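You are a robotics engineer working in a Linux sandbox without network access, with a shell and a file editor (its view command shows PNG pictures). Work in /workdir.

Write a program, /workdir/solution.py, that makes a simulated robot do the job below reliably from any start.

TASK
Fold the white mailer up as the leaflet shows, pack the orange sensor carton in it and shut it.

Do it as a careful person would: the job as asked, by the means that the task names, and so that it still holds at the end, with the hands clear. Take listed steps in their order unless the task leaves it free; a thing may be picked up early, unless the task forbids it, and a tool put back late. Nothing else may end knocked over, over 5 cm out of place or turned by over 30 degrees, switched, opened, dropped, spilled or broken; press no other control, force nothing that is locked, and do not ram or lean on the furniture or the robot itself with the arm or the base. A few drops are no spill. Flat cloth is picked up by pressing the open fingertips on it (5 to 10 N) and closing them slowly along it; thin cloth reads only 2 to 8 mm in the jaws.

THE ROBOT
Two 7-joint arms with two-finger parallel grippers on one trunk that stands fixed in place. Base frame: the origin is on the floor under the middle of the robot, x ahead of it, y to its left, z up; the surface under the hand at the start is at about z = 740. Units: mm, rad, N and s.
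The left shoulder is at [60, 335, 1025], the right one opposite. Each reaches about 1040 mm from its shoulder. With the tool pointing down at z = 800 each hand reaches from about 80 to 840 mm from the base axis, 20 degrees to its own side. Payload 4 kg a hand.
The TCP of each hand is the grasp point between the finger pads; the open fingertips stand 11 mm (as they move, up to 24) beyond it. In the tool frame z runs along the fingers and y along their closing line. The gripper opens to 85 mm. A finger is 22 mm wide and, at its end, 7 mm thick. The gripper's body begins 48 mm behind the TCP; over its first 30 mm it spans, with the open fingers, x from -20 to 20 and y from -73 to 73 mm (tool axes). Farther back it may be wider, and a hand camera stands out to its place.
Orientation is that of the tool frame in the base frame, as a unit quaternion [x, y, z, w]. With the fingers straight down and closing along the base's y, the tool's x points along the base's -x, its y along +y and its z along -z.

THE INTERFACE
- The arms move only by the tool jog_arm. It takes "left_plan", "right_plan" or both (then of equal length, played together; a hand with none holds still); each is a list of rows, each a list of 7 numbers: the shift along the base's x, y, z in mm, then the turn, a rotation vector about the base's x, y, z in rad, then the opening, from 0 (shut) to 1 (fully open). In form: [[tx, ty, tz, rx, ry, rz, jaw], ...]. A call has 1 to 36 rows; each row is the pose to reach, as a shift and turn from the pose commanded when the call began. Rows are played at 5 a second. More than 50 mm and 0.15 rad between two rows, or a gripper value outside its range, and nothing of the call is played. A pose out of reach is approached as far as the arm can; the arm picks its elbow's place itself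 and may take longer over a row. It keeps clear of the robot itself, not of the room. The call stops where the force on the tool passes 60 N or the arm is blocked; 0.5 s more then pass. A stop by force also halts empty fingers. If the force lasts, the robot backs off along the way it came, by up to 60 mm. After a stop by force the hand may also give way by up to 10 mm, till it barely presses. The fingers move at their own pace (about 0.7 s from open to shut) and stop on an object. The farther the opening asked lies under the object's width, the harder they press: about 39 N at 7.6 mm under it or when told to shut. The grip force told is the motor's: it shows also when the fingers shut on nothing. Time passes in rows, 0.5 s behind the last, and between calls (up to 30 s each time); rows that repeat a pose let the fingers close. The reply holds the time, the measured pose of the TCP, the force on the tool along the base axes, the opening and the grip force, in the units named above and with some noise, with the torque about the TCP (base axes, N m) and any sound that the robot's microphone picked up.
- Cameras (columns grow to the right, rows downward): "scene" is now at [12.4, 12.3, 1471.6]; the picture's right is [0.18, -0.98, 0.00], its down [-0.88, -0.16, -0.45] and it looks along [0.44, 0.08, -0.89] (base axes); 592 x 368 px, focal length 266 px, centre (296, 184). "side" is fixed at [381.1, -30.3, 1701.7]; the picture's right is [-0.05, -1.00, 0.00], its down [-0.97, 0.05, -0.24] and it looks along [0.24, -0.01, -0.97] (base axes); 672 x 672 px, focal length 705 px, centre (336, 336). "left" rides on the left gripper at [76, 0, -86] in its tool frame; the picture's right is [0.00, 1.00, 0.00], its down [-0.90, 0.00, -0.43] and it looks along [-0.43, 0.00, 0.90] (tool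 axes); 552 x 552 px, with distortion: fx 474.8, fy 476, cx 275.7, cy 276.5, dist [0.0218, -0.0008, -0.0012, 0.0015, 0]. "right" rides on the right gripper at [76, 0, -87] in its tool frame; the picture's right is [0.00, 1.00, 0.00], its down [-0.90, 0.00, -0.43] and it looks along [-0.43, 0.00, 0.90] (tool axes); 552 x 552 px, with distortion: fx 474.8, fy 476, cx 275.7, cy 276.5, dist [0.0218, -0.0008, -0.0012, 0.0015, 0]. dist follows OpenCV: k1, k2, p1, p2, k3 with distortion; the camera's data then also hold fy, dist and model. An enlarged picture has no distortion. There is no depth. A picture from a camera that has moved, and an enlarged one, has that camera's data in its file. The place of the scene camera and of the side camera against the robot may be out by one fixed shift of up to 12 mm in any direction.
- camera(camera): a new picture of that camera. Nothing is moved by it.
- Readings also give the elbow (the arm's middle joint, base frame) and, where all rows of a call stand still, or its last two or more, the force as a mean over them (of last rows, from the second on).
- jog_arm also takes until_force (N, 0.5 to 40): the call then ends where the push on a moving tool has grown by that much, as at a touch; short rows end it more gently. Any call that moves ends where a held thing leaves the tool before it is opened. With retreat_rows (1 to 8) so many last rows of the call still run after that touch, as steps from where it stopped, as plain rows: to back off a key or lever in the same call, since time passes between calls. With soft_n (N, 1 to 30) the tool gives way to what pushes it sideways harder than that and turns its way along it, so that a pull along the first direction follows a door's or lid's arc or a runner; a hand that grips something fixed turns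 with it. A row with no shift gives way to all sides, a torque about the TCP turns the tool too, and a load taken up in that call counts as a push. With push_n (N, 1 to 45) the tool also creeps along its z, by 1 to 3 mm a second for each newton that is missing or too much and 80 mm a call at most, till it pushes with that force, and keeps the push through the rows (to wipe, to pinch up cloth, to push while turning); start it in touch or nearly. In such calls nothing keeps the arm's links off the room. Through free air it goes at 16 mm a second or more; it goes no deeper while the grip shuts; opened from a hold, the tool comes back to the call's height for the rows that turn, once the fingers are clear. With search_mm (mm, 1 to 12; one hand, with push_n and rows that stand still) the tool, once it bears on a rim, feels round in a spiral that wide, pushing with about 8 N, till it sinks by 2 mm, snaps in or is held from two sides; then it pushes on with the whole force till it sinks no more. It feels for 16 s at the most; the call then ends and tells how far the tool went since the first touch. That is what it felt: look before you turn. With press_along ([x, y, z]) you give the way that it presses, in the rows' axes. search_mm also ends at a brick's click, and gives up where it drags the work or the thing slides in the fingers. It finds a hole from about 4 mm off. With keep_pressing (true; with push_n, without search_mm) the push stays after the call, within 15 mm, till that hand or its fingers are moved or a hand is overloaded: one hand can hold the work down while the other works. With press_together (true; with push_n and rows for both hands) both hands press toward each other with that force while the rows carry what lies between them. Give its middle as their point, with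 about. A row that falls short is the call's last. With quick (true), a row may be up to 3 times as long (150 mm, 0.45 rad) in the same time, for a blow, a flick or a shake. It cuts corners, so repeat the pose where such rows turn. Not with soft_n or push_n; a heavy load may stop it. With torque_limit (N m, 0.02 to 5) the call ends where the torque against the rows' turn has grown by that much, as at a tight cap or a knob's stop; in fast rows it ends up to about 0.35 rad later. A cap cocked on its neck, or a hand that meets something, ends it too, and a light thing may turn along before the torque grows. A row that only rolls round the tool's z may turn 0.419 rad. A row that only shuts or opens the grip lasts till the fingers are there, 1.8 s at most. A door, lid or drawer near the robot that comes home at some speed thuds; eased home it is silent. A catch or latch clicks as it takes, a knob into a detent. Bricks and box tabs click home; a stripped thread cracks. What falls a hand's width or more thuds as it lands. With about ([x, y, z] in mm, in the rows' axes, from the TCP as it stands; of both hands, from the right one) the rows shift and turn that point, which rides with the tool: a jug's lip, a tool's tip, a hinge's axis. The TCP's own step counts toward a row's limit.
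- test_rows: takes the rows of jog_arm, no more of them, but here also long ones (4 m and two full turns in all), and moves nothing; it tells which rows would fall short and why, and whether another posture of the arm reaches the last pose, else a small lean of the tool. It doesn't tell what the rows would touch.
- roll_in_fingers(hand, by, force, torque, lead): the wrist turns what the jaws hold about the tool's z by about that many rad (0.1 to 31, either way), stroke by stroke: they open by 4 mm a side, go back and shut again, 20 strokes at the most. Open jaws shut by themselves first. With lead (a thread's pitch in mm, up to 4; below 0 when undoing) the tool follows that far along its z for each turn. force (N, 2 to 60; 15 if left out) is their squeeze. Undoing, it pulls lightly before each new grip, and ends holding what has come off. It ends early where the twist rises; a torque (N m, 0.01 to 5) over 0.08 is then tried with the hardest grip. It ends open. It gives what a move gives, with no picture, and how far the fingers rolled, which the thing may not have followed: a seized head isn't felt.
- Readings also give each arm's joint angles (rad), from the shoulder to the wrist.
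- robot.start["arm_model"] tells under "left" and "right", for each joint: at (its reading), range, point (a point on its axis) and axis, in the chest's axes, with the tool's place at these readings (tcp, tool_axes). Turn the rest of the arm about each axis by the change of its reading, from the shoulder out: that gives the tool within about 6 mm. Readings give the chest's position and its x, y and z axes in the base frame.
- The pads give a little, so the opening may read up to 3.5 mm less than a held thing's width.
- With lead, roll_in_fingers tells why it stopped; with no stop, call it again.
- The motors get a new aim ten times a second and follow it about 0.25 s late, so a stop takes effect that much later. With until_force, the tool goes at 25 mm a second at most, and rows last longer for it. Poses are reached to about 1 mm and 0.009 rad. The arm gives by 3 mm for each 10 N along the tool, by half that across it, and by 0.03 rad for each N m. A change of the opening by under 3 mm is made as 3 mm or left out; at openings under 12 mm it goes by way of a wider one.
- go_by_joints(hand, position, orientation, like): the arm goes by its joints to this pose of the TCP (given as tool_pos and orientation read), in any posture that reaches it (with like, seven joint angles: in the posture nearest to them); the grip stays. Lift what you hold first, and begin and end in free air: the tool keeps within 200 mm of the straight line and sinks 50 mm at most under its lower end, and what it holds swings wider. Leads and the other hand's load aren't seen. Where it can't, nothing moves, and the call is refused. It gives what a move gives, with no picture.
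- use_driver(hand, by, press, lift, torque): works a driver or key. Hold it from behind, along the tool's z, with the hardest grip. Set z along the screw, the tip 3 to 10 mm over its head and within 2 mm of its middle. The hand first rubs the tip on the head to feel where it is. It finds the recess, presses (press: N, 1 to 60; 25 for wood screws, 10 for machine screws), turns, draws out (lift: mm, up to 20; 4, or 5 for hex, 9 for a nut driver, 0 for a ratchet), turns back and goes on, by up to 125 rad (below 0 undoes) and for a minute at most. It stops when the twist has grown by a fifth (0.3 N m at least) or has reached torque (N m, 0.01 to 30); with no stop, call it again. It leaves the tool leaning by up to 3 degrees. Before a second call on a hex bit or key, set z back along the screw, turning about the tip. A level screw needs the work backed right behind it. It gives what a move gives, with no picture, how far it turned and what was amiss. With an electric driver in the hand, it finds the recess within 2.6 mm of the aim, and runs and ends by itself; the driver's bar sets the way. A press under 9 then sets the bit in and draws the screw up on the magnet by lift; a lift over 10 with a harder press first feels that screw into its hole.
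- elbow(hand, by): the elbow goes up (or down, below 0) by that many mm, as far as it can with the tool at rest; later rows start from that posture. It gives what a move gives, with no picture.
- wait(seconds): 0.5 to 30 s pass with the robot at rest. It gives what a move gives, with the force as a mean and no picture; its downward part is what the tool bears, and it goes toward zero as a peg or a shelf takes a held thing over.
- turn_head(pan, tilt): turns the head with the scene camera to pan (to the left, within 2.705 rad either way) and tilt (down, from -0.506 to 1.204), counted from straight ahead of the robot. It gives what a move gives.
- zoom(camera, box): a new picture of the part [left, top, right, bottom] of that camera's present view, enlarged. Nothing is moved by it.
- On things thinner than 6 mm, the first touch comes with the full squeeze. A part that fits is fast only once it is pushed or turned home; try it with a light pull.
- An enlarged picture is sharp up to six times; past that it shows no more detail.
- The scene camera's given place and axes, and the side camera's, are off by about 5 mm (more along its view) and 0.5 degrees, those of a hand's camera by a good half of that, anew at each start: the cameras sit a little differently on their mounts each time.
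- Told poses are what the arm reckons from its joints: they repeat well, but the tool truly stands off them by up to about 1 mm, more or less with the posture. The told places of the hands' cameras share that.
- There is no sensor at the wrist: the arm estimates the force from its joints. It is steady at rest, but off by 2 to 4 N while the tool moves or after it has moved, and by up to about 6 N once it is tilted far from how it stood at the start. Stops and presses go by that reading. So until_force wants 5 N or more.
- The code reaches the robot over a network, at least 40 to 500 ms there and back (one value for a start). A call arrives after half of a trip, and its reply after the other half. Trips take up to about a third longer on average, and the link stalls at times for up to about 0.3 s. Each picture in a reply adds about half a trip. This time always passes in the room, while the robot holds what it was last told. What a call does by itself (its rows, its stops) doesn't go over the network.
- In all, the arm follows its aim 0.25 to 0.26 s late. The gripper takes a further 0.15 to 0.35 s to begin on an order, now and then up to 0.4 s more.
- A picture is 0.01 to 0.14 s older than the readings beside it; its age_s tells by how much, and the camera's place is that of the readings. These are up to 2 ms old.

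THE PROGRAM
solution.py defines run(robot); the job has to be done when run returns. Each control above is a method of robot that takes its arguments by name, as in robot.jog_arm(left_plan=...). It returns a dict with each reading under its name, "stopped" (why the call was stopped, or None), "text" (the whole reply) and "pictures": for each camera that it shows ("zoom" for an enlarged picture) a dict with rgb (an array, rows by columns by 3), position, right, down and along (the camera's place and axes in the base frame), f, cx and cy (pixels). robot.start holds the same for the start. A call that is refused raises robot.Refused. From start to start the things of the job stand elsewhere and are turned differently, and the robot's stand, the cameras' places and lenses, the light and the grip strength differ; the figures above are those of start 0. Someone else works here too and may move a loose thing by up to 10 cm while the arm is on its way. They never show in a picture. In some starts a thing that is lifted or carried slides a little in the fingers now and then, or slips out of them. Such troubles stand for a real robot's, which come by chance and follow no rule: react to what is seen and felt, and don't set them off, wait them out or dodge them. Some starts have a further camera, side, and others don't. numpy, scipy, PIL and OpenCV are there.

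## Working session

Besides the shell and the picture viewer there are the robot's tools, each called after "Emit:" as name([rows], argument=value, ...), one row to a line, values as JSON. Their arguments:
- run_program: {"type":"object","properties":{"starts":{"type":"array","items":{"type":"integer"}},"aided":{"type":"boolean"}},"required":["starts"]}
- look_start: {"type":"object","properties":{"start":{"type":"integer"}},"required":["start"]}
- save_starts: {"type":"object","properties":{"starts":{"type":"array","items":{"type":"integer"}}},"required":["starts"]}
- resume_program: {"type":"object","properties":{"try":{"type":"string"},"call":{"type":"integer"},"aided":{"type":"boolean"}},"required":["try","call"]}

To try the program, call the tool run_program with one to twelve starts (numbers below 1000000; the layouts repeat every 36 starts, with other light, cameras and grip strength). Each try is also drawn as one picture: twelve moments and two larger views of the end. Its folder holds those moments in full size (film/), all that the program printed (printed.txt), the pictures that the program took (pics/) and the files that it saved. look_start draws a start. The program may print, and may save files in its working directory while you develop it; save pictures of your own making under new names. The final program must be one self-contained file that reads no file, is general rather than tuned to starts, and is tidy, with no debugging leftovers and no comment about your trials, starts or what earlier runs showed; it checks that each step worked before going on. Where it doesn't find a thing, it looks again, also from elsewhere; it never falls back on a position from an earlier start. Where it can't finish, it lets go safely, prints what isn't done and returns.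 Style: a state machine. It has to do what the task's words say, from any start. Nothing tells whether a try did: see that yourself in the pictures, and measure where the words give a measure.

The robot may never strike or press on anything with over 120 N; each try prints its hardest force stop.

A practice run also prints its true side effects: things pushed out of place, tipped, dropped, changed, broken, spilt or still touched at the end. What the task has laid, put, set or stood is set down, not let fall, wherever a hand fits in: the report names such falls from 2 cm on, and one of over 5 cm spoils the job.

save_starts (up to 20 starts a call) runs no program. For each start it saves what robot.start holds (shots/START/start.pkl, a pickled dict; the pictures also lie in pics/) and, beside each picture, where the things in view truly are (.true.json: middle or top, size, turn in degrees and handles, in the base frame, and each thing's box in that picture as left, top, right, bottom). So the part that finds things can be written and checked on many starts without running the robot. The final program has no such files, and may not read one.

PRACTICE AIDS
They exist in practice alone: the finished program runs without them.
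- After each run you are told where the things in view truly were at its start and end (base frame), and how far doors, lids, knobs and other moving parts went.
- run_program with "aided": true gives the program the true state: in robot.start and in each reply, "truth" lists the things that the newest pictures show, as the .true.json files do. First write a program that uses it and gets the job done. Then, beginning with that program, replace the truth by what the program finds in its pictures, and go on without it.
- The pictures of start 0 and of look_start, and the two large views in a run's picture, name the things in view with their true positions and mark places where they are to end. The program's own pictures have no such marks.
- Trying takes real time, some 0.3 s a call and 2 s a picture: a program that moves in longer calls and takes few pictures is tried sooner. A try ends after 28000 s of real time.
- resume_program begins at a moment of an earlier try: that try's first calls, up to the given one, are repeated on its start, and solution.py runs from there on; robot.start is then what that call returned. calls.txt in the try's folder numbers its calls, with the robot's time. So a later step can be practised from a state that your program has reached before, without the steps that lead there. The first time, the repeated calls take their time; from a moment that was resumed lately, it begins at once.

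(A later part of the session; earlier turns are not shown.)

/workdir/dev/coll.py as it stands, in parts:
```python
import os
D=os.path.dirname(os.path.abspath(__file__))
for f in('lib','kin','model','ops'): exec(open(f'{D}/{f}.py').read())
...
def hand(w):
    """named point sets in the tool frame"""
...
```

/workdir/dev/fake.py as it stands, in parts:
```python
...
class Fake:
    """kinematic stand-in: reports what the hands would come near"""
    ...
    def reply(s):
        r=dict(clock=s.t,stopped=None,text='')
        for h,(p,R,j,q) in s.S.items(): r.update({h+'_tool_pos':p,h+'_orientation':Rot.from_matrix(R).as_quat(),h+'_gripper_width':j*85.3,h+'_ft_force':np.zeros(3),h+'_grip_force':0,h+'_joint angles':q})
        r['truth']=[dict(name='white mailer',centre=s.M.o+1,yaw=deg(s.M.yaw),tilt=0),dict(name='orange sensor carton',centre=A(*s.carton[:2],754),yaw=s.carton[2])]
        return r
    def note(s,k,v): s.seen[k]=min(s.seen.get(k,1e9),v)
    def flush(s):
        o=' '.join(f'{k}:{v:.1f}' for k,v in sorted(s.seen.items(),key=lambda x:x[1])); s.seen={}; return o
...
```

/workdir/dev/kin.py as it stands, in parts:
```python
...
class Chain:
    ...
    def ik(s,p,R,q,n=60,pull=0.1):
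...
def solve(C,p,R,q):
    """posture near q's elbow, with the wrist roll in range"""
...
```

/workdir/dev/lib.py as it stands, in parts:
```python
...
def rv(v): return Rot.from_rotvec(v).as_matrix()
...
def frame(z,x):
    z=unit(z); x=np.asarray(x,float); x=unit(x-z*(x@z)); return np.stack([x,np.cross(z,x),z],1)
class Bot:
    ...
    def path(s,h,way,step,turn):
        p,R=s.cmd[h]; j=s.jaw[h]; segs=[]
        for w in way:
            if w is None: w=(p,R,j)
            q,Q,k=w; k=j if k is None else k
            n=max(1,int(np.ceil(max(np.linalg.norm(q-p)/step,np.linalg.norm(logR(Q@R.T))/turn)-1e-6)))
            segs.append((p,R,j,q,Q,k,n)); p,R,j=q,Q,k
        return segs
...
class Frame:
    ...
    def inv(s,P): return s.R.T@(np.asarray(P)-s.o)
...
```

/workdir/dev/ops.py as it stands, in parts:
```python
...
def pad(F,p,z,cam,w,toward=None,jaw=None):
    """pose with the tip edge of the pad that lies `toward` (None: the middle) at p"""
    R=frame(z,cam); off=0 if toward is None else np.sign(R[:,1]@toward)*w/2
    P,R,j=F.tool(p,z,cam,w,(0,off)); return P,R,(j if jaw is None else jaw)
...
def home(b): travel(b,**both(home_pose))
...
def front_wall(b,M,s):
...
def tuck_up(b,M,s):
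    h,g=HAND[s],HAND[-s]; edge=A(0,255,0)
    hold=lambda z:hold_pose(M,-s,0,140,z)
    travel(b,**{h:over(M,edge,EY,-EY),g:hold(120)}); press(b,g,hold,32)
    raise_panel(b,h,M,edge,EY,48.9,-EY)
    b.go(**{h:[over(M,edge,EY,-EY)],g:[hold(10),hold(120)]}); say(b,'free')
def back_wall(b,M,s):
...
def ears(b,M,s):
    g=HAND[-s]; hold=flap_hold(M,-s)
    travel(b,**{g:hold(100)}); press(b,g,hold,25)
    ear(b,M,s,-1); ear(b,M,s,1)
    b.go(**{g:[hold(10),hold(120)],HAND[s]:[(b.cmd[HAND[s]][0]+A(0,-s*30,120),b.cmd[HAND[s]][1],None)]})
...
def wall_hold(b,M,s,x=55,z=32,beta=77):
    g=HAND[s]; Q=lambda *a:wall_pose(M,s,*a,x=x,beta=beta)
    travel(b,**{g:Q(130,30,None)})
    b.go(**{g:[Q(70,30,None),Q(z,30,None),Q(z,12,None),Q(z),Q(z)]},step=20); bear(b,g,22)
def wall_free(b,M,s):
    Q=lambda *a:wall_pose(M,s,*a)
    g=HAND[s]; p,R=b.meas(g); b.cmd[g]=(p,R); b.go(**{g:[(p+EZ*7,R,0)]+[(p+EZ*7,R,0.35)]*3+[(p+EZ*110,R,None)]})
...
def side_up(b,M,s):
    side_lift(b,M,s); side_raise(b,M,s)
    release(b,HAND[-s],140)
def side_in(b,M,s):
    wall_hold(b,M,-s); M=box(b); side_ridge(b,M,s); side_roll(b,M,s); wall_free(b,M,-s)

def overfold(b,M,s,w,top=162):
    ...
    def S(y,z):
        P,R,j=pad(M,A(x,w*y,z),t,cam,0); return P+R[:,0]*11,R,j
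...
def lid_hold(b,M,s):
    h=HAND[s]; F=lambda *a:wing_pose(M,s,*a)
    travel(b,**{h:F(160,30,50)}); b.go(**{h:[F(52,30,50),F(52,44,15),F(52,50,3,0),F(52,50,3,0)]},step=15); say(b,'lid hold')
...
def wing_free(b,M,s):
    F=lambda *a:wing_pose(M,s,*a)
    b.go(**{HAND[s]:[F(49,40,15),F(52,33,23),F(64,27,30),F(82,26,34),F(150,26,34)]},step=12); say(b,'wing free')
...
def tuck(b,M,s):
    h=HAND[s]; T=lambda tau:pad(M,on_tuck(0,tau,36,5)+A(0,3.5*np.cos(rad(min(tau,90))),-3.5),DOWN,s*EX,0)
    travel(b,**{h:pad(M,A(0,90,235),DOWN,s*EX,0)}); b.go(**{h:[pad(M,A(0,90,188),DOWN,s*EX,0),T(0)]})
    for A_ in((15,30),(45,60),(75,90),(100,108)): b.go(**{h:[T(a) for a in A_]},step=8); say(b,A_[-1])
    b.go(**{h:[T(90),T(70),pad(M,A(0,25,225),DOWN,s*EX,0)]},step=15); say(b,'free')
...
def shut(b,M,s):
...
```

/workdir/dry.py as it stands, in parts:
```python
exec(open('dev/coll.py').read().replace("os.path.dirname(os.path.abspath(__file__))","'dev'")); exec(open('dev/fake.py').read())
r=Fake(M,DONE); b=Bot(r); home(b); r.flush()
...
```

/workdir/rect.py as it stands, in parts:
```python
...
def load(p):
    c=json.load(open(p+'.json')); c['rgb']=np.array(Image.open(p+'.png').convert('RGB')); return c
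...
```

```bash
mkdir -p /workdir/src; cd /workdir/src; cat > a_base.py <<'E'
"""Folds the white mailer, packs the orange sensor carton in it and shuts it.

Lengths are in mm, hinge angles and leans in degrees, headings in rad.
The mailer's frame has its origin under the middle of its floor, x along its length and y toward the lid.
A side is -1 (left) or +1 (right); it names a hand, and the side of the mailer where that hand works.
"""
import re
from collections import namedtuple

import cv2
import numpy as np
from numpy import degrees as deg, radians as rad
from scipy.spatial.transform import Rotation

TABLE_Z = 740.0
CARD = 3.0
CARTON = np.array([100.0, 42.0, 28.0])
FULL_OPENING = 85.3
LEFT, RIGHT = -1, 1
SIDES = (LEFT, RIGHT)
HAND = {LEFT: "left", RIGHT: "right"}
EX, EY, EZ = np.eye(3)


class Setback(Exception):
    """A step did not go as meant; the scene has to be looked at again."""


# ---------------------------------------------------------------- geometry

def vec(*values):
    return np.array(values, float)


def unit(v):
    v = np.asarray(v, float)
    return v / np.linalg.norm(v, axis=-1, keepdims=True)


def sind(angle):
    return np.sin(rad(angle))


def cosd(angle):
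    return np.cos(rad(angle))


def wrap(angle):
    return (angle + np.pi) % (2 * np.pi) - np.pi


def rot(vector):
    return cv2.Rodrigues(np.asarray(vector, float))[0]


def rotvec(matrix):
    return Rotation.from_matrix(matrix).as_rotvec()


def heading(angle):
    return vec(np.cos(angle), np.sin(angle), 0)


def axes(z, x):
    """Tool axes with the fingers along z and the camera on the side of x."""
    z = unit(z)
    x = unit(x - z * (x @ z))
    return np.stack([x, np.cross(z, x), z], 1)


def tip_length(opening):
    """How far the fingertips stand beyond the TCP at this opening."""
    return np.sqrt(57.5 ** 2 - (37 - (FULL_OPENING - opening) / 2) ** 2) - 33


Pose = namedtuple("Pose", "at axes jaw")


class Frame:
    """A place and heading on the table."""

    def __init__(self, x, y, yaw):
        self.place = vec(x, y, yaw)
        self.origin = vec(x, y, TABLE_Z)
        self.yaw = yaw
        self.turn = rot(EZ * yaw)

    def to_base(self, points):
        return np.asarray(points, float) @ self.turn.T + self.origin

    def from_base(self, points):
        return (points - self.origin) @ self.turn

    def tool(self, tip, along, camera, opening=0, pad=None, jaw=None):
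        """The pose that has the fingertips' middle at tip, or the inner edge of the fingertip that lies toward pad.

        jaw is the opening to ask for, where that is not the one that the fingers will have.
        """
        local = axes(along, camera)
        across = 0 if pad is None else np.sign(local[:, 1] @ pad) * opening / 2
        at = self.to_base(np.asarray(tip, float) - local @ vec(0, across, tip_length(opening)))
        return Pose(at, self.turn @ local, opening if jaw is None else jaw)

    def offset(self, other):
        """How far the mailer's rim moves from this frame to the other, at the most."""
        return np.linalg.norm(self.origin - other.origin) + 150 * abs(wrap(self.yaw - other.yaw))


E
cat > b_model.py <<'E'
# ---------------------------------------------------------------- the mailer

Panel = namedtuple("Panel", "parent hinge axis outline")


def cut_blank():
    """The panels of the flat blank, each after the one that it hangs on."""
    panels = {}

    def add(name, parent, hinge, axis, outline):
        outline = np.array(outline, float)
        if cv2.contourArea(outline.astype(np.float32), True) < 0:
            outline = outline[::-1]
        panels[name] = Panel(parent, vec(*hinge, CARD / 2), vec(*axis, 0), outline)

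    def rect(x0, x1, y0, y1):
        return [(x0, y0), (x1, y0), (x1, y1), (x0, y1)]

    def arc(x, y, radius, start, end):
        return [(x + radius * cosd(a), y + radius * sind(a)) for a in np.linspace(start, end, 6)]

    add("floor", None, (0, 0), (1, 0), rect(-88.3, 88.3, -51.5, 51.5))
    add("front", "floor", (0, -51.5), (-1, 0),
        [(85.8, -106.7), (85.8, -51.5), (-85.8, -51.5), (-85.8, -106.7)] + arc(0, -106.7, 11, 180, 0))
    add("back", "floor", (0, 51.5), (1, 0), rect(-85.8, 85.8, 51.5, 106.5))
    add("lid", "back", (0, 106.5), (1, 0), rect(-77.7, 77.7, 106.5, 206.1))
    add("tuck", "lid", (0, 206.1), (1, 0),
        [(-72.3, 206.1), (72.3, 206.1)] + arc(50.3, 233, 22, 0, 90) + arc(-50.3, 233, 22, 90, 180))
    ear = np.array([(85.8, 54.7), (129.5, 54.7), (132.6, 58), (132.6, 88.7), (108, 103), (85.8, 104.7)])
    inner = [(150.1, -49), (203.8, -46), (203.8, -9), (206.8, -8), (206.8, 8), (203.8, 9), (203.8, 46), (150.1, 49)]
    wing = [(77.7, 109.5), (85, 110.5), (100, 120), (112, 135), (123.3, 151.5), (123.3, 183.5), (77.7, 199.5)]
    for s in SIDES:
        for name, parent, x, outline in (
                ("front ear", "front", 85, ear * (1, -1)),
                ("back ear", "back", 85, ear),
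                ("outer", "floor", 88.3, rect(88.3, 143.2, -53, 53)),
                ("ridge", ("outer", s), 143.2, rect(143.2, 150.1, -50, 50)),
                ("inner", ("ridge", s), 150.1, inner),
                ("wing", "lid", 77, wing)):
            add((name, s), parent, (s * x, 0), (0, -s), np.array(outline) * (s, 1))
    return panels


PANELS = cut_blank()
CHART_ORIGIN, CHART_SCALE = vec(-215, -115), 2


def chart_panels():
    """A picture of the flat blank that holds each panel's number, and -1 beside it."""
    chart = np.full((380 * CHART_SCALE, 430 * CHART_SCALE), -1, np.int16)
    for number, panel in enumerate(PANELS.values()):
        corners = ((panel.outline - CHART_ORIGIN) * CHART_SCALE - 0.5) * 16
        cv2.fillPoly(chart, [np.int32(corners)], number, shift=4)
    return chart


CHART = chart_panels()


def panel_at(flat):
    cell = np.clip((flat[..., :2] - CHART_ORIGIN) * CHART_SCALE, 0, vec(*CHART.shape[::-1]) - 1).astype(int)
    return CHART[cell[..., 1], cell[..., 0]]


def sample_rims(step=6.0):
    """Points along all outlines: their panel's number, place, outward direction, and whether the card is cut there."""
    rims = []
    for number, panel in enumerate(PANELS.values()):
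        for a, b in zip(panel.outline, np.roll(panel.outline, -1, 0)):
            count = int(round(np.linalg.norm(b - a) / step))
            along = unit(b - a)
            rims += [(number, *(a + (b - a) * (i + 0.5) / count), 0, along[1], -along[0], 0) for i in range(count)]
    rims = np.array(rims)
    places, outward = rims[:, 1:4], rims[:, 4:]
    return rims[:, 0].astype(int), places, outward, panel_at(places + outward) < 0


RIM_PANEL, RIM_PLACE, RIM_OUTWARD, RIM_CUT = sample_rims()


class Mailer:
    """Where the mailer lies and how far each of its hinges is bent."""

    def __init__(self, frame, bends=None):
        self.frame = frame
        self.bends = {name: 0.0 for name in PANELS} | (bends or {})
        placed = {None: (frame.turn, frame.origin)}
        for name, panel in PANELS.items():
            turn, shift = placed[panel.parent]
            bend = rot(panel.axis * rad(self.bends[name]))
            placed[name] = (turn @ bend, shift + turn @ (panel.hinge - bend @ panel.hinge))
        self.turns = np.array([placed[name][0] for name in PANELS])
        self.shifts = np.array([placed[name][1] for name in PANELS])

    def __getitem__(self, name):
        return self.bends[name]

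    def bent(self, bends):
        return Mailer(self.frame, self.bends | bends)

    def moved(self, frame):
        return Mailer(frame, self.bends)

    def place(self, panel, flat):
        """Where points of the flat blank are now; panel holds their panels' numbers."""
        return np.einsum("...ij,...j->...i", self.turns[panel], flat) + self.shifts[panel]

    def faces(self):
        """The outlines of both faces of every panel."""
        return [self.place(number, np.c_[panel.outline, np.full(len(panel.outline), z)])
                for number, panel in enumerate(PANELS.values()) for z in (0, CARD)]

    def first_hit(self, eye, rays):
        """For each ray, the multiple of it at which it meets the mailer, or infinity."""
        start = np.einsum("pij,pi->pj", self.turns, eye - self.shifts)[:, None]
        along = np.einsum("pij,ni->pnj", self.turns, rays)
        hits = []
        for z in (0, CARD):
            reach = (z - start[..., 2]) / (along[..., 2] + 1e-9)
            on_panel = panel_at(start + along * reach[..., None]) == np.arange(len(PANELS))[:, None]
            hits.append(np.where(on_panel, reach, np.inf).min(0))
        return np.minimum(*hits)


E
cat > c_arm.py <<'E'
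# ---------------------------------------------------------------- the arms

def hand_balls(pose):
    """Balls (x, y, z, radius) that cover a hand with its camera and wrist."""
    half, tip = pose.jaw / 2, tip_length(pose.jaw)
    balls = [(0, 0, -85, 42), (0, 0, -125, 44), (0, 0, -165, 46), (0, 0, -205, 50),
             (81, 0, -100, 33), (55, 0, -100, 26), (-40, 0, -102, 30)]
    for s in SIDES:
        balls += [(0, s * (half + 4), tip - 8, 12), (0, s * (half + 6), tip - 26, 14),
                  (0, s * (half * 0.8 + 22), tip - 48, 18), (0, s * 50, -58, 26), (60, s * 24, -155, 31)]
    balls = np.array(balls, float)
    return np.c_[balls[:, :3] @ pose.axes.T + pose.at, balls[:, 3]]


def ball_gap(a, b):
    return (np.linalg.norm(a[:, None, :3] - b[:, :3], axis=2) - a[:, None, 3] - b[:, 3]).min()


class Arm:
    """The kinematics of one arm."""

    def __init__(self, model, chest, chest_axes):
        self.zero = np.array(model["at"])
        self.limits = np.array(model["range"])
        self.points = np.array(model["point"]) @ chest_axes + chest
        self.joint_axes = unit(model["axis"]) @ chest_axes
        self.tcp = np.array(model["tcp"]) @ chest_axes + chest
        tool_axes = np.array(model["tool_axes"]) @ chest_axes
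        self.tool_axes = axes(tool_axes[2], tool_axes[0])

    def forward(self, joints):
        """The tool's place and axes, and a point and the axis of each joint."""
        turn, shift = np.eye(3), np.zeros(3)
        points, joint_axes = np.empty((2, 7, 3))
        for i, angle in enumerate(joints - self.zero):
            points[i], joint_axes[i] = turn @ self.points[i] + shift, turn @ self.joint_axes[i]
            turn = turn @ rot(self.joint_axes[i] * angle)
            shift = points[i] - turn @ self.points[i]
        return turn @ self.tcp + shift, turn @ self.tool_axes, points, joint_axes

    def follow(self, pose, joints):
        """The joints that the arm comes to from these for the pose, or None."""
        low, high = self.limits.T
        for i in range(60):
            at, tool_axes, points, joint_axes = self.forward(joints)
            error = np.r_[(pose.at - at) / 300, cv2.Rodrigues(pose.axes @ tool_axes.T)[0].ravel()]
            if np.abs(error).max() < 1e-3 and i > 8:
                break
            jacobian = np.r_[np.cross(joint_axes, at - points).T / 300, joint_axes.T]
            inverse = jacobian.T @ np.linalg.inv(jacobian @ jacobian.T + 1e-3 * np.eye(6))
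            off_limits = -0.1 * ((2 * joints - low - high) / (high - low)) ** 7
            step = inverse @ error + (np.eye(7) - inverse @ jacobian) @ off_limits
            joints = np.clip(joints + step * min(1, 0.4 / (np.abs(step).max() + 1e-9)), low, high)
        return joints if np.abs(error).max() < 5e-3 else None

    def reach(self, pose, joints):
        """Like follow, but the wrist may roll the other way round."""
        found = [self.follow(pose, np.r_[joints[:6], roll]) for roll in (joints[6], 0, -1.8, 1.8)]
        return min((q for q in found if q is not None), default=None,
                   key=lambda q: 0.3 * np.abs(q - joints)[:6].sum() - 5 * min(self.margin(q), 0.4))

    def margin(self, joints):
        return np.minimum(joints - self.limits[:, 0], self.limits[:, 1] - joints).min()

    def balls(self, joints, pose):
        """Balls that cover the arm and its hand."""
        points = self.forward(joints)[2]
        links = np.r_[np.linspace(points[1], points[3], 12), np.linspace(points[3], points[5], 10)]
        return np.r_[np.c_[links, np.full(len(links), 58)], hand_balls(pose)]


E
cat > e_vision.py <<'E'
# ---------------------------------------------------------------- pictures

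WOOD_TO_CARD = 0.43  # how much lower log(red / blue) is on white card than on the wood


def sample(image, pixels):
    u, v = np.float32(pixels - 0.5).reshape(-1, pixels.shape[-2], 2).transpose(2, 0, 1)
    return cv2.remap(image, u, v, cv2.INTER_LINEAR, borderMode=cv2.BORDER_REPLICATE).reshape(pixels.shape[:-1])


class Camera:
    """A pinhole camera; fix is the shift and turn of its mount against what the robot tells, in the mount's axes."""

    def __init__(self, picture, fix=np.zeros(6), mount=np.eye(3)):
        self.picture, self.mount = picture, mount
        self.eye = np.array(picture["position"]) + mount @ fix[:3]
        self.axes = rot(mount @ fix[3:]) @ np.array([picture["right"], picture["down"], picture["along"]]).T
        self.focal = vec(picture["f"], picture.get("fy", picture["f"]))
        self.centre = vec(picture["cx"], picture["cy"])
        self.size = vec(*picture["rgb"].shape[1::-1])

    def project(self, points):
        local = (points - self.eye) @ self.axes
        x, y = np.moveaxis(local[..., :2] / np.maximum(local[..., 2:], 1), -1, 0)
        k1, k2, p1, p2, k3 = self.picture.get("dist", np.zeros(5))
        r2 = np.minimum(x * x + y * y, 2)
        radial = 1 + r2 * (k1 + r2 * (k2 + r2 * k3))
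        bent = [x * radial + 2 * p1 * x * y + p2 * (r2 + 2 * x * x), y * radial + p1 * (r2 + 2 * y * y) + 2 * p2 * x * y]
        return np.stack(bent, -1) * self.focal + self.centre

    def rays(self, pixels):
        plane = (pixels - self.centre) / self.focal
        k1 = self.picture.get("dist", np.zeros(5))[0]
        plane = plane / (1 + k1 * (plane ** 2).sum(-1, keepdims=True))
        return np.concatenate([plane, np.ones_like(plane[..., :1])], -1) @ self.axes.T

    def scale(self, point):
        """Pixels to the mm at this point."""
        return self.focal[0] / ((point - self.eye) @ self.axes[:, 2])


class View:
    """A picture, made ready for finding card in it; balls cover what of the robot may be in the way."""

    def __init__(self, camera, balls):
        self.camera = camera
        rgb = camera.picture["rgb"].astype(np.float32)
        self.rgb = cv2.GaussianBlur(rgb, (0, 0), 1.0) + 4
        self.blue = cv2.GaussianBlur(rgb[..., 2] + 0.3 * rgb[..., 1], (0, 0), 0.6)
        clear = np.ones(rgb.shape[:2], np.uint8)
        for ball in balls:
            way = ball[:3] - camera.eye
            depth, distance = way @ camera.axes[:, 2], np.linalg.norm(way)
            if depth > ball[3] * 1.2 and depth > 0.4 * distance:
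                radius = camera.focal[0] * (ball[3] + 2) / depth * (distance / depth) ** 0.5
                cv2.circle(clear, np.int32(camera.project(ball[:3])), int(radius) + 1, 0, -1)
        self.clear = clear.astype(np.float32)
        warmth = np.log(self.rgb[..., 0] / self.rgb[..., 2])
        lit = (clear > 0) & (self.rgb.mean(2) > 40)
        if lit.mean() < 0.05:
            raise Setback("the picture is dark or blocked")
        wood = lit & (np.abs(warmth - np.percentile(warmth[lit], 88)) < 0.2)
        self.wood_colour = np.median(self.rgb[wood], 0)
        self.warmth = warmth - np.median(warmth[wood])
        self.light = self.rgb.mean(2) / self.wood_colour.mean()
        white = np.clip((-self.warmth / WOOD_TO_CARD - 0.25) * 2.5, 0, 1) * np.clip((self.light - 0.25) * 5, 0, 1)
        self.cardness = (2 * white - 1) * self.clear

    def sees(self, pixels):
        inside = ((pixels > 1) & (pixels < self.camera.size - 1)).all(-1)
        return inside & (sample(self.clear, pixels) > 0.99)

    def on_table(self, image, points):
        """The image's values at points in space, and 0 where the picture doesn't reach."""
        pixels = self.camera.project(points)
        return sample(image, pixels) * ((pixels > 0) & (pixels < self.camera.size)).all(-1)

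    def silhouette(self, mailer):
        mask = np.zeros(self.clear.shape, np.uint8)
        for face in mailer.faces():
            cv2.fillPoly(mask, [np.int32((self.camera.project(face) - 0.5) * 16)], 1, shift=4)
        return mask

    def rims(self, mailer):
        """The rim points at which the picture should turn darker: their numbers, flat places, pixels and normals."""
        camera = self.camera
        middle = mailer.place(RIM_PANEL, RIM_PLACE + EZ * CARD / 2)
        to_eye = np.einsum("nij,ni->nj", mailer.turns[RIM_PANEL], unit(camera.eye - middle))
        flat = RIM_PLACE + np.outer(to_eye[:, 2] > 0, EZ * CARD)
        points = mailer.place(RIM_PANEL, flat)
        pixels = camera.project(points)
        along = camera.project(mailer.place(RIM_PANEL, flat + np.cross(EZ, RIM_OUTWARD))) - pixels
        normals = unit(along[:, ::-1] * (1, -1) + 1e-9)
        outward = ((camera.project(mailer.place(RIM_PANEL, flat + RIM_OUTWARD)) - pixels) * normals).sum(1)
        normals *= np.where(outward < 0, -1, 1)[:, None]
        depth = (points - camera.eye) @ camera.axes[:, 2]
        before, beyond = (mailer.first_hit(camera.eye, camera.rays(pixels + normals * k)) for k in (-1.5, 2.5))
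        dark_edge = RIM_CUT & ((to_eye * RIM_OUTWARD).sum(1) > 0.25) & (beyond > depth - 8)
        shown = (np.abs(before - depth) < 8) & (np.abs(to_eye[:, 2]) > 0.15) & (np.isinf(beyond) | dark_edge)
        shown &= self.sees(pixels - normals * 3) & self.sees(pixels + normals * 3)
        return np.flatnonzero(shown), flat[shown], pixels[shown], normals[shown]

    def drops(self, pixels, normals, reach):
        """How far along each normal, within reach, the picture turns darker most clearly, and by what share."""
        offsets = np.arange(-reach - 1.5, reach + 1.6, 0.5)
        profile = sample(self.blue, pixels[:, None] + normals[:, None] * offsets[:, None])
        drop = (profile[:, :-4] - profile[:, 4:]) / (np.maximum(profile[:, :-4], profile[:, 4:]) + 10)
        slope, offsets = profile[:, 1:-3] - profile[:, 3:-1], offsets[2:-2]
        peak = (slope[:, 1:-1] >= slope[:, :-2]) & (slope[:, 1:-1] > slope[:, 2:])
        merit = peak * np.minimum(drop[:, 1:-1], 0.35) * (1 - 0.5 * (offsets[1:-1] / (reach + 0.5)) ** 2)
        best, rows = merit.argmax(1) + 1, np.arange(len(pixels))
        a, b, c = (slope[rows, best + k] for k in (-1, 0, 1))
        between = np.clip(0.5 * (a - c) / np.minimum(a - 2 * b + c, -1e-6), -1, 1)
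        return offsets[best] + 0.5 * between, np.where(merit.max(1) > 0, drop[rows, best], 0)


def fit_rims(views, build, spread, reaches):
    """Finds the parameters with which the mailer's rims lie on the pictures' edges.

    build(parameters) gives the mailer and a camera for each view; spread is how far each parameter may be from 0.
    Returns the parameters, their standard errors, and the share of the rim points that found their edge.
    """
    values, nudges = np.zeros(len(spread)), np.diag(spread * 1e-3)
    for reach in reaches:
        mailer, cameras = build(values)
        matches = []
        for view, camera in zip(views, cameras):
            view.camera = camera
            numbers, flat, pixels, normals = view.rims(mailer)
            if len(numbers) < 12:
                raise Setback("too little of the mailer is in view")
            scale = camera.scale(mailer.frame.origin)
            offsets, drop = view.drops(pixels, normals, max(1.5, round(reach * scale)))
            matches.append((RIM_PANEL[numbers], flat, pixels + normals * offsets[:, None], normals / scale, drop))
        strength = np.clip((np.concatenate([match[-1] for match in matches]) - 0.08) / 0.15, 0, 1)

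        def misses(parameters):
            model, eyes = build(parameters)
            return np.concatenate([((eye.project(model.place(panel, flat)) - found) * across).sum(1)
                                   for eye, (panel, flat, found, across, _) in zip(eyes, matches)])

        miss = misses(values)
        jacobian = np.stack([(misses(values + nudge) - miss) / nudge.sum() for nudge in nudges], 1)
        for _ in range(4):
            weight = strength / (1 + (miss / (0.3 * reach)) ** 2) ** 2
            normal = (jacobian.T * weight) @ jacobian + np.diag(spread ** -2.0)
            step = -np.linalg.solve(normal, jacobian.T @ (weight * miss) + values / spread ** 2)
            values, miss = values + step, miss + jacobian @ step
    return values, np.sqrt(np.diag(np.linalg.inv(normal))), np.mean((strength > 0.3) & (np.abs(miss) < 1.2))


def table_grid(low, high, cell):
    x, y = np.meshgrid(np.arange(low[0], high[0], cell), np.arange(low[1], high[1], cell), indexing="ij")
    return np.stack([x, y, np.full(x.shape, TABLE_Z)], -1)


def search_mailer(view, mailer, yaws, cell=4.0):
    """The frames at which the mailer's silhouette suits the picture best, the best first."""
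    grid = table_grid((-40, -800), (1200, 800), cell)
    seen = view.on_table(view.cardness, grid).astype(np.float32)
    eye, origin = view.camera.eye, mailer.frame.origin
    size, found = int(720 / cell), []
    for yaw in yaws:
        shape = np.zeros((size, size), np.uint8)
        for face in mailer.moved(Frame(*origin[:2], yaw)).faces():
            shadow = eye + (face - eye) * (eye[2] - TABLE_Z) / (eye[2] - face[:, 2:])
            cv2.fillPoly(shape, [np.int32(((shadow - origin)[:, 1::-1] / cell + size // 2) * 16)], 1, shift=4)
        around = cv2.dilate(shape, np.ones((9, 9), np.uint8)) - shape
        pattern = np.float32(shape / shape.sum() - around / around.sum())
        score = cv2.filter2D(seen, -1, pattern, borderType=cv2.BORDER_CONSTANT)
        best = np.unravel_index(score.argmax(), score.shape)
        found.append((score[best] / 2, Frame(*grid[best][:2], yaw)))
    return max(found, key=lambda entry: entry[0])


def calibrate(scene, hand_views, mailer):
    """Fits the flat blank and the mounts of the scene camera and of one hand's camera to all views at once."""
    views = [scene] + hand_views
    told = [view.camera for view in views]

    def build(values):
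        fixes = [values[3:9]] + [values[9:]] * len(hand_views)
        return (mailer.moved(Frame(*(mailer.frame.place + values[:3]))),
                [Camera(camera.picture, fix, camera.mount) for camera, fix in zip(told, fixes)])

    spread = np.r_[30, 30, 0.1, [10] * 3, [0.01] * 3, [3] * 3, [0.005] * 3]
    values, _, share = fit_rims(views, build, spread, (24, 16, 12, 8, 5, 3, 2, 2))
    return values[3:9], build(values)[0], share


E
cd ..; cat > dev/off.py <<'E'
import pickle,glob,os,time
for f in sorted(glob.glob('/workdir/src/[a-h]_*.py')): exec(compile(open(f).read(),f,'exec'))
np.set_printoptions(precision=2,suppress=True,linewidth=170)
def mkarms(model): return {s:Arm(model[HAND[s]],vec(0,0,1024.9),np.eye(3)) for s in SIDES}
def shot_balls(arms,sh,only=None):
    return np.concatenate([arms[s].balls(np.array(sh['q'][HAND[s]]),Pose(*sh['pose'][HAND[s]],sh['w'][HAND[s]])) for s in SIDES])
def draw(view,mailer,k=1):
    im=view.camera.picture['rgb'].copy(); im[view.clear==0]=im[view.clear==0]*vec(1,.6,.6)
    im=cv2.resize(im,None,fx=k,fy=k,interpolation=cv2.INTER_CUBIC)
    n,flat,px,nm=view.rims(mailer)
    if len(n):
        o,d=view.drops(px,nm,2)
        for p,oo,dd in zip(px,o,d): cv2.circle(im,np.int32((p*k-.5)*16),int(16*max(1,k*.6)),(0,255,0) if dd>.12 and abs(oo)<1.3 else (255,0,0),-1,cv2.LINE_AA,4)
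    return im
def tile(ims,cols,name='v'):
    H=max(i.shape[0] for i in ims); W=max(i.shape[1] for i in ims); o=[]
    for i in ims: a=np.zeros((H,W,3),np.uint8); a[:i.shape[0],:i.shape[1]]=i if i.ndim==3 else i[...,None]; o.append(a)
    while len(o)%cols: o.append(o[0]*0)
    cv2.imwrite(f'/workdir/pics/{name}.png',np.vstack([np.hstack(o[i:i+cols]) for i in range(0,len(o),cols)])[...,::-1])
E
cat > t1.py <<'E'
exec(open('dev/off.py').read())
ims=[]; RES=[]
for s in (4,14,20,24,25,33):
    d=pickle.load(open(f'data/survey_{s}.pkl','rb')); S=d['shots']; arms=mkarms(d['model']); t0=time.time()
    V=lambda i:View(Camera(S[i]['pic']),shot_balls(arms,S[i]))
    sc,fr=search_mailer(V(1),Mailer(Frame(500,0,0)),rad(np.arange(0,360,5))); m=Mailer(fr)
    v=V(2); val,err,sh=fit_rims([v],lambda p:(m.moved(Frame(*(m.frame.place+p))),[v.camera]),vec(20,20,.1),(12,8,5,3,2)); m=m.moved(Frame(*(m.frame.place+val)))
    H=[]
    for i in (4,5,6):
        pose=Pose(*S[i]['pose']['right'],85); H.append(View(Camera(S[i]['pic'],mount=pose.axes),hand_balls(pose)[[7,8,9,12,13,14]]))
    fix,m2,share=calibrate(v,H,m); T=S[2]['T']['white mailer']
    print(s,'%.2f'%sc,fr.place[:2],m.frame.place[:2],'%.2f'%sh,'->',m2.frame.place[:2],'%.2f'%deg(wrap(m2.frame.yaw)),'true',T['centre'],T['yaw'],'%.2f'%share,fix[:3],deg(fix[3:]),'%.1fs'%(time.time()-t0))
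    if s in(4,33): ims+=[draw(x,m2) for x in [v]+H[:2]]
tile(ims,3)
E
python t1.py
```

```text
4 0.80 [ 476. -156.] [ 476.   -154.96] 0.34 -> [ 471.26 -151.47] -173.50 true [471.0, -152.0, 741.0] -173.0 0.98 [  8.22  -2.72 -15.36] [ 0.26 -0.03 -0.2 ] 0.8s
14 0.86 [680. -92.] [676.47 -90.26] 0.49 -> [671.35 -84.1 ] 142.12 true [671.0, -85.0, 741.0] 142.0 0.98 [  0.4    7.02 -15.25] [-0.23 -0.33  0.15] 0.8s
20 0.91 [476. -76.] [477.29 -74.12] 0.81 -> [478.67 -85.61] 169.42 true [480.0, -85.0, 741.0] 169.0 0.99 [-7.46 -6.72 -3.73] [-0.32 -0.57 -0.03] 0.8s
24 0.84 [544.  -8.] [543.33  -9.11] 0.57 -> [539.36   4.51] 66.19 true [539.0, 4.0, 741.0] 66.0 0.99 [ 2.    7.35 -6.57] [ 0.44  0.09 -0.07] 0.8s
25 0.79 [ 652. -176.] [ 652.23 -180.58] 0.26 -> [ 634.42 -166.58] -59.59 true [635.0, -168.0, 741.0] -59.0 0.98 [  9.01   7.02 -19.89] [ 0.09  0.23 -0.24] 0.8s
33 0.88 [ 368. -172.] [ 364.59 -174.5 ] 0.97 -> [ 358.17 -179.95] -128.91 true [359.0, -180.0, 742.0] -129.0 0.98 [-3.77 -0.21 -1.34] [-0.25  0.08 -0.36] 0.8s
```

View /workdir/pics/v.png

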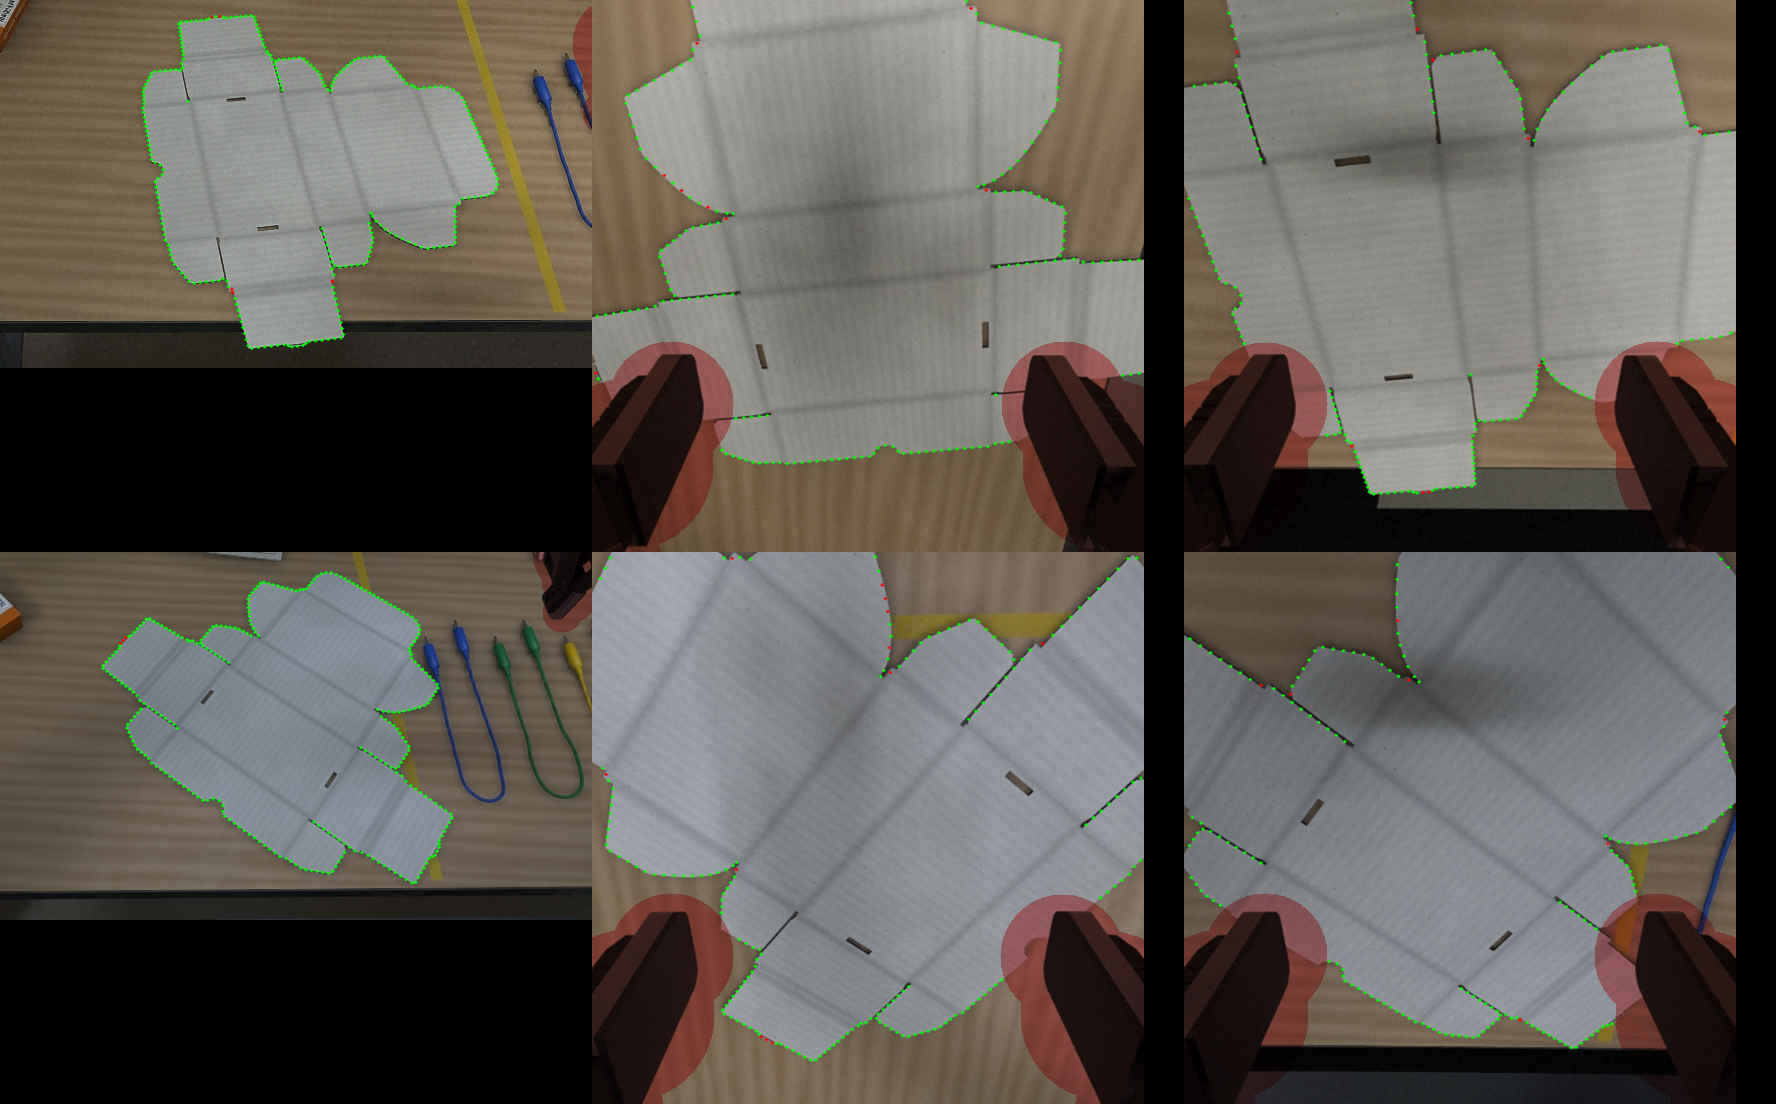

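```bash
cd /workdir
cat > t2.py <<'E'
import sys
exec(open('dev/coll.py').read().replace("os.path.dirname(os.path.abspath(__file__))","'dev'")); exec(open('dev/fake.py').read())
def jog(s,left_plan=None,right_plan=None,**kw):
    for h,P in(('left',left_plan),('right',right_plan)):
        if not P: continue
        S0=list(s.S[h])
        for i in sorted(set(list(range(3,len(P),4))+[len(P)-1])):
            r=P[i]; p=S0[0]+r[:3]; R=rv(r[3:6])@S0[1]; q,ok=s.C[h].ik(p,R,s.S[h][3],n=30)
            if not ok: s.note(s.op+h[0]+'NOIK',0)
            m=s.C[h].margin(q); m[3]=min(m[3],q[3]-0.25)
            if m.min()<0.1: s.note(s.op+h[0]+'J%d'%(m.argmin()+1),m.min())
            s.S[h]=[p,R,r[6],q]
    return s.reply()
Fake.jog_arm=jog
def say(*a): pass
for yaw in [int(a) for a in sys.argv[1:]]:
  for X in(370,420,470,520):
    for Y in(-150,-50,50,120):
        M=Frame(X,Y,rad(yaw)); r=Fake(M,{},carton=(600,250,-90)); r.op='home'; b=Bot(r); home(b); s=-1 if M.p(0,255,0)[1]>0 else 1
        for n,f in [('fw',lambda:front_wall(b,M,-1)),('tu',lambda:tuck_up(b,M,s)),('bw',lambda:back_wall(b,M,s)),('ob',lambda:overfold(b,M,s,1)),('of',lambda:overfold(b,M,s,-1)),('e+',lambda:ears(b,M,1)),('e-',lambda:ears(b,M,-1)),('u+',lambda:side_up(b,M,1)),('u-',lambda:side_up(b,M,-1)),('i+',lambda:side_in(b,M,1)),('i-',lambda:side_in(b,M,-1)),('wh',lambda:(wall_hold(b,M,1,51,45,58),wall_free(b,M,1))),('lh',lambda:lid_hold(b,M,-1)),('w',lambda:(wing(b,M,1),wing(b,M,-1),wing_free(b,M,1))),('t',lambda:(tuck(b,M,1),wing_free(b,M,-1))),('sh',lambda:shut(b,M,1))]:
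            r.op=n+':'
            try: f()
            except RuntimeError as e: r.note(n+':FAIL',0)
            if n not in('lh','w'): 
                r.op='home'; r2=dict(r.seen); home(b); r.seen=r2
        print(yaw,X,Y,r.flush(),flush=True)
E
(python t2.py -90 > o1.txt 2>&1 & python t2.py -70 > o2.txt 2>&1; wait); cat o1.txt o2.txt | cut -c1-200
```

```text
-90 370 -150 bw:rJ7:0.0 bw:rJ4:0.0 bw:rNOIK:0.0 of:rJ4:0.0 of:rNOIK:0.0 e-:FAIL:0.0 i+:rJ7:0.0 i+:rNOIK:0.0 i+:rJ1:0.0 t:lJ7:0.0 t:lNOIK:0.0 lh:lJ7:0.0 w:lJ7:0.0 sh:rJ1:0.0 wh:rJ4:0.1 i+:rJ4:0.1 i-:rJ
-90 370 -50 lh:lJ7:0.0 e-:lJ4:0.0 wh:rJ4:0.1
-90 370 50 e+:rJ4:0.0
-90 370 120 of:lNOIK:0.0 of:lJ4:0.0 e+:FAIL:0.0 bw:lJ4:0.0
-90 420 -150 of:rJ4:0.0 of:rNOIK:0.0 bw:rJ4:0.0 e+:rJ7:0.1
-90 420 -50 i+:rJ1:0.0 i+:rNOIK:0.0 t:FAIL:0.0 sh:FAIL:0.0 i+:rJ7:0.0 i-:rJ1:0.0 e+:rJ4:0.0 ob:rJ6:0.1
-90 420 50 ob:lJ6:0.1
-90 420 120 of:lJ4:0.0
-90 470 -150 ob:FAIL:0.0 e+:rJ7:0.0 e+:rNOIK:0.0 of:rJ4:0.0 tu:rJ4:0.1
-90 470 -50 tu:FAIL:0.0 ob:FAIL:0.0 e+:rJ7:0.0
-90 470 50 tu:FAIL:0.0 ob:FAIL:0.0
-90 470 120 tu:lJ4:-0.1 ob:FAIL:0.0 t:rJ4:0.0
-90 520 -150 tu:FAIL:0.0 ob:FAIL:0.0
-90 520 -50 tu:FAIL:0.0 bw:FAIL:0.0 ob:FAIL:0.0
-90 520 50 tu:FAIL:0.0 bw:FAIL:0.0 ob:FAIL:0.0 t:rJ4:0.1
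-90 520 120 tu:FAIL:0.0 ob:FAIL:0.0 t:FAIL:0.0 sh:FAIL:0.0 bw:lJ4:0.0
-70 370 -150 bw:rJ4:0.0 bw:rNOIK:0.0 of:rNOIK:0.0 of:rJ4:0.0 e-:FAIL:0.0 lh:FAIL:0.0 w:FAIL:0.0 t:lJ4:0.0 t:lNOIK:0.0 e+:lJ4:0.0 bw:lJ4:0.0 sh:lJ5:0.1
-70 370 -50 e+:FAIL:0.0 e-:FAIL:0.0 lh:FAIL:0.0 w:lJ4:0.0 w:lNOIK:0.0 t:lNOIK:0.0 t:lJ4:0.0
-70 370 50 e+:FAIL:0.0 e-:FAIL:0.0 u-:lJ4:0.0 w:lJ4:0.0 t:lJ4:0.0 lh:lJ4:0.1 sh:lJ4:0.1
-70 370 120 e+:lJ4:0.0 e+:lNOIK:0.0 e-:lJ4:0.0 e-:lNOIK:0.0 u-:lNOIK:0.0 u-:lJ4:0.0 sh:lJ4:0.0 i-:lJ4:0.1 i+:lJ4:0.1
-70 420 -150 bw:rJ4:0.0 bw:rNOIK:0.0 of:rNOIK:0.0 of:rJ1:0.0 e-:FAIL:0.0 of:rJ4:0.0 t:lJ4:0.0 lh:lJ4:0.1 t:rJ1:0.1 sh:rJ1:0.1
-70 420 -50 e-:FAIL:0.0 e+:lJ4:0.1 t:lJ4:0.1
-70 420 50 e-:FAIL:0.0 e+:lJ4:0.0
-70 420 120 e-:lJ4:0.0 e+:lJ4:0.1
-70 470 -150 tu:FAIL:0.0 ob:FAIL:0.0 e+:FAIL:0.0 e-:FAIL:0.0 of:rJ4:0.0 bw:rJ4:0.1
-70 470 -50 tu:FAIL:0.0 ob:FAIL:0.0 e-:FAIL:0.0
-70 470 50 e-:FAIL:0.0 lh:lJ7:0.0 lh:lNOIK:0.0 w:lJ7:0.1 ob:lJ6:0.1
-70 470 120 t:FAIL:0.0 lh:lJ7:0.0 sh:rJ4:0.1 e-:lJ4:0.1
-70 520 -150 bw:rJ4:-0.1 tu:FAIL:0.0 ob:FAIL:0.0 e+:FAIL:0.0 e-:FAIL:0.0 w:FAIL:0.0
-70 520 -50 tu:FAIL:0.0 bw:FAIL:0.0 ob:FAIL:0.0 e+:FAIL:0.0 e-:FAIL:0.0 lh:lJ7:0.0 t:lJ7:0.0 w:lJ7:0.1
-70 520 50 t:rJ4:-0.2 tu:FAIL:0.0 ob:FAIL:0.0 e+:FAIL:0.0 t:rNOIK:0.0 w:lJ7:0.1 t:lJ7:0.1 e-:lJ4:0.1 lh:lJ7:0.1
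-70 520 120 tu:FAIL:0.0 ob:FAIL:0.0 e+:FAIL:0.0 t:FAIL:0.0 sh:FAIL:0.0
```

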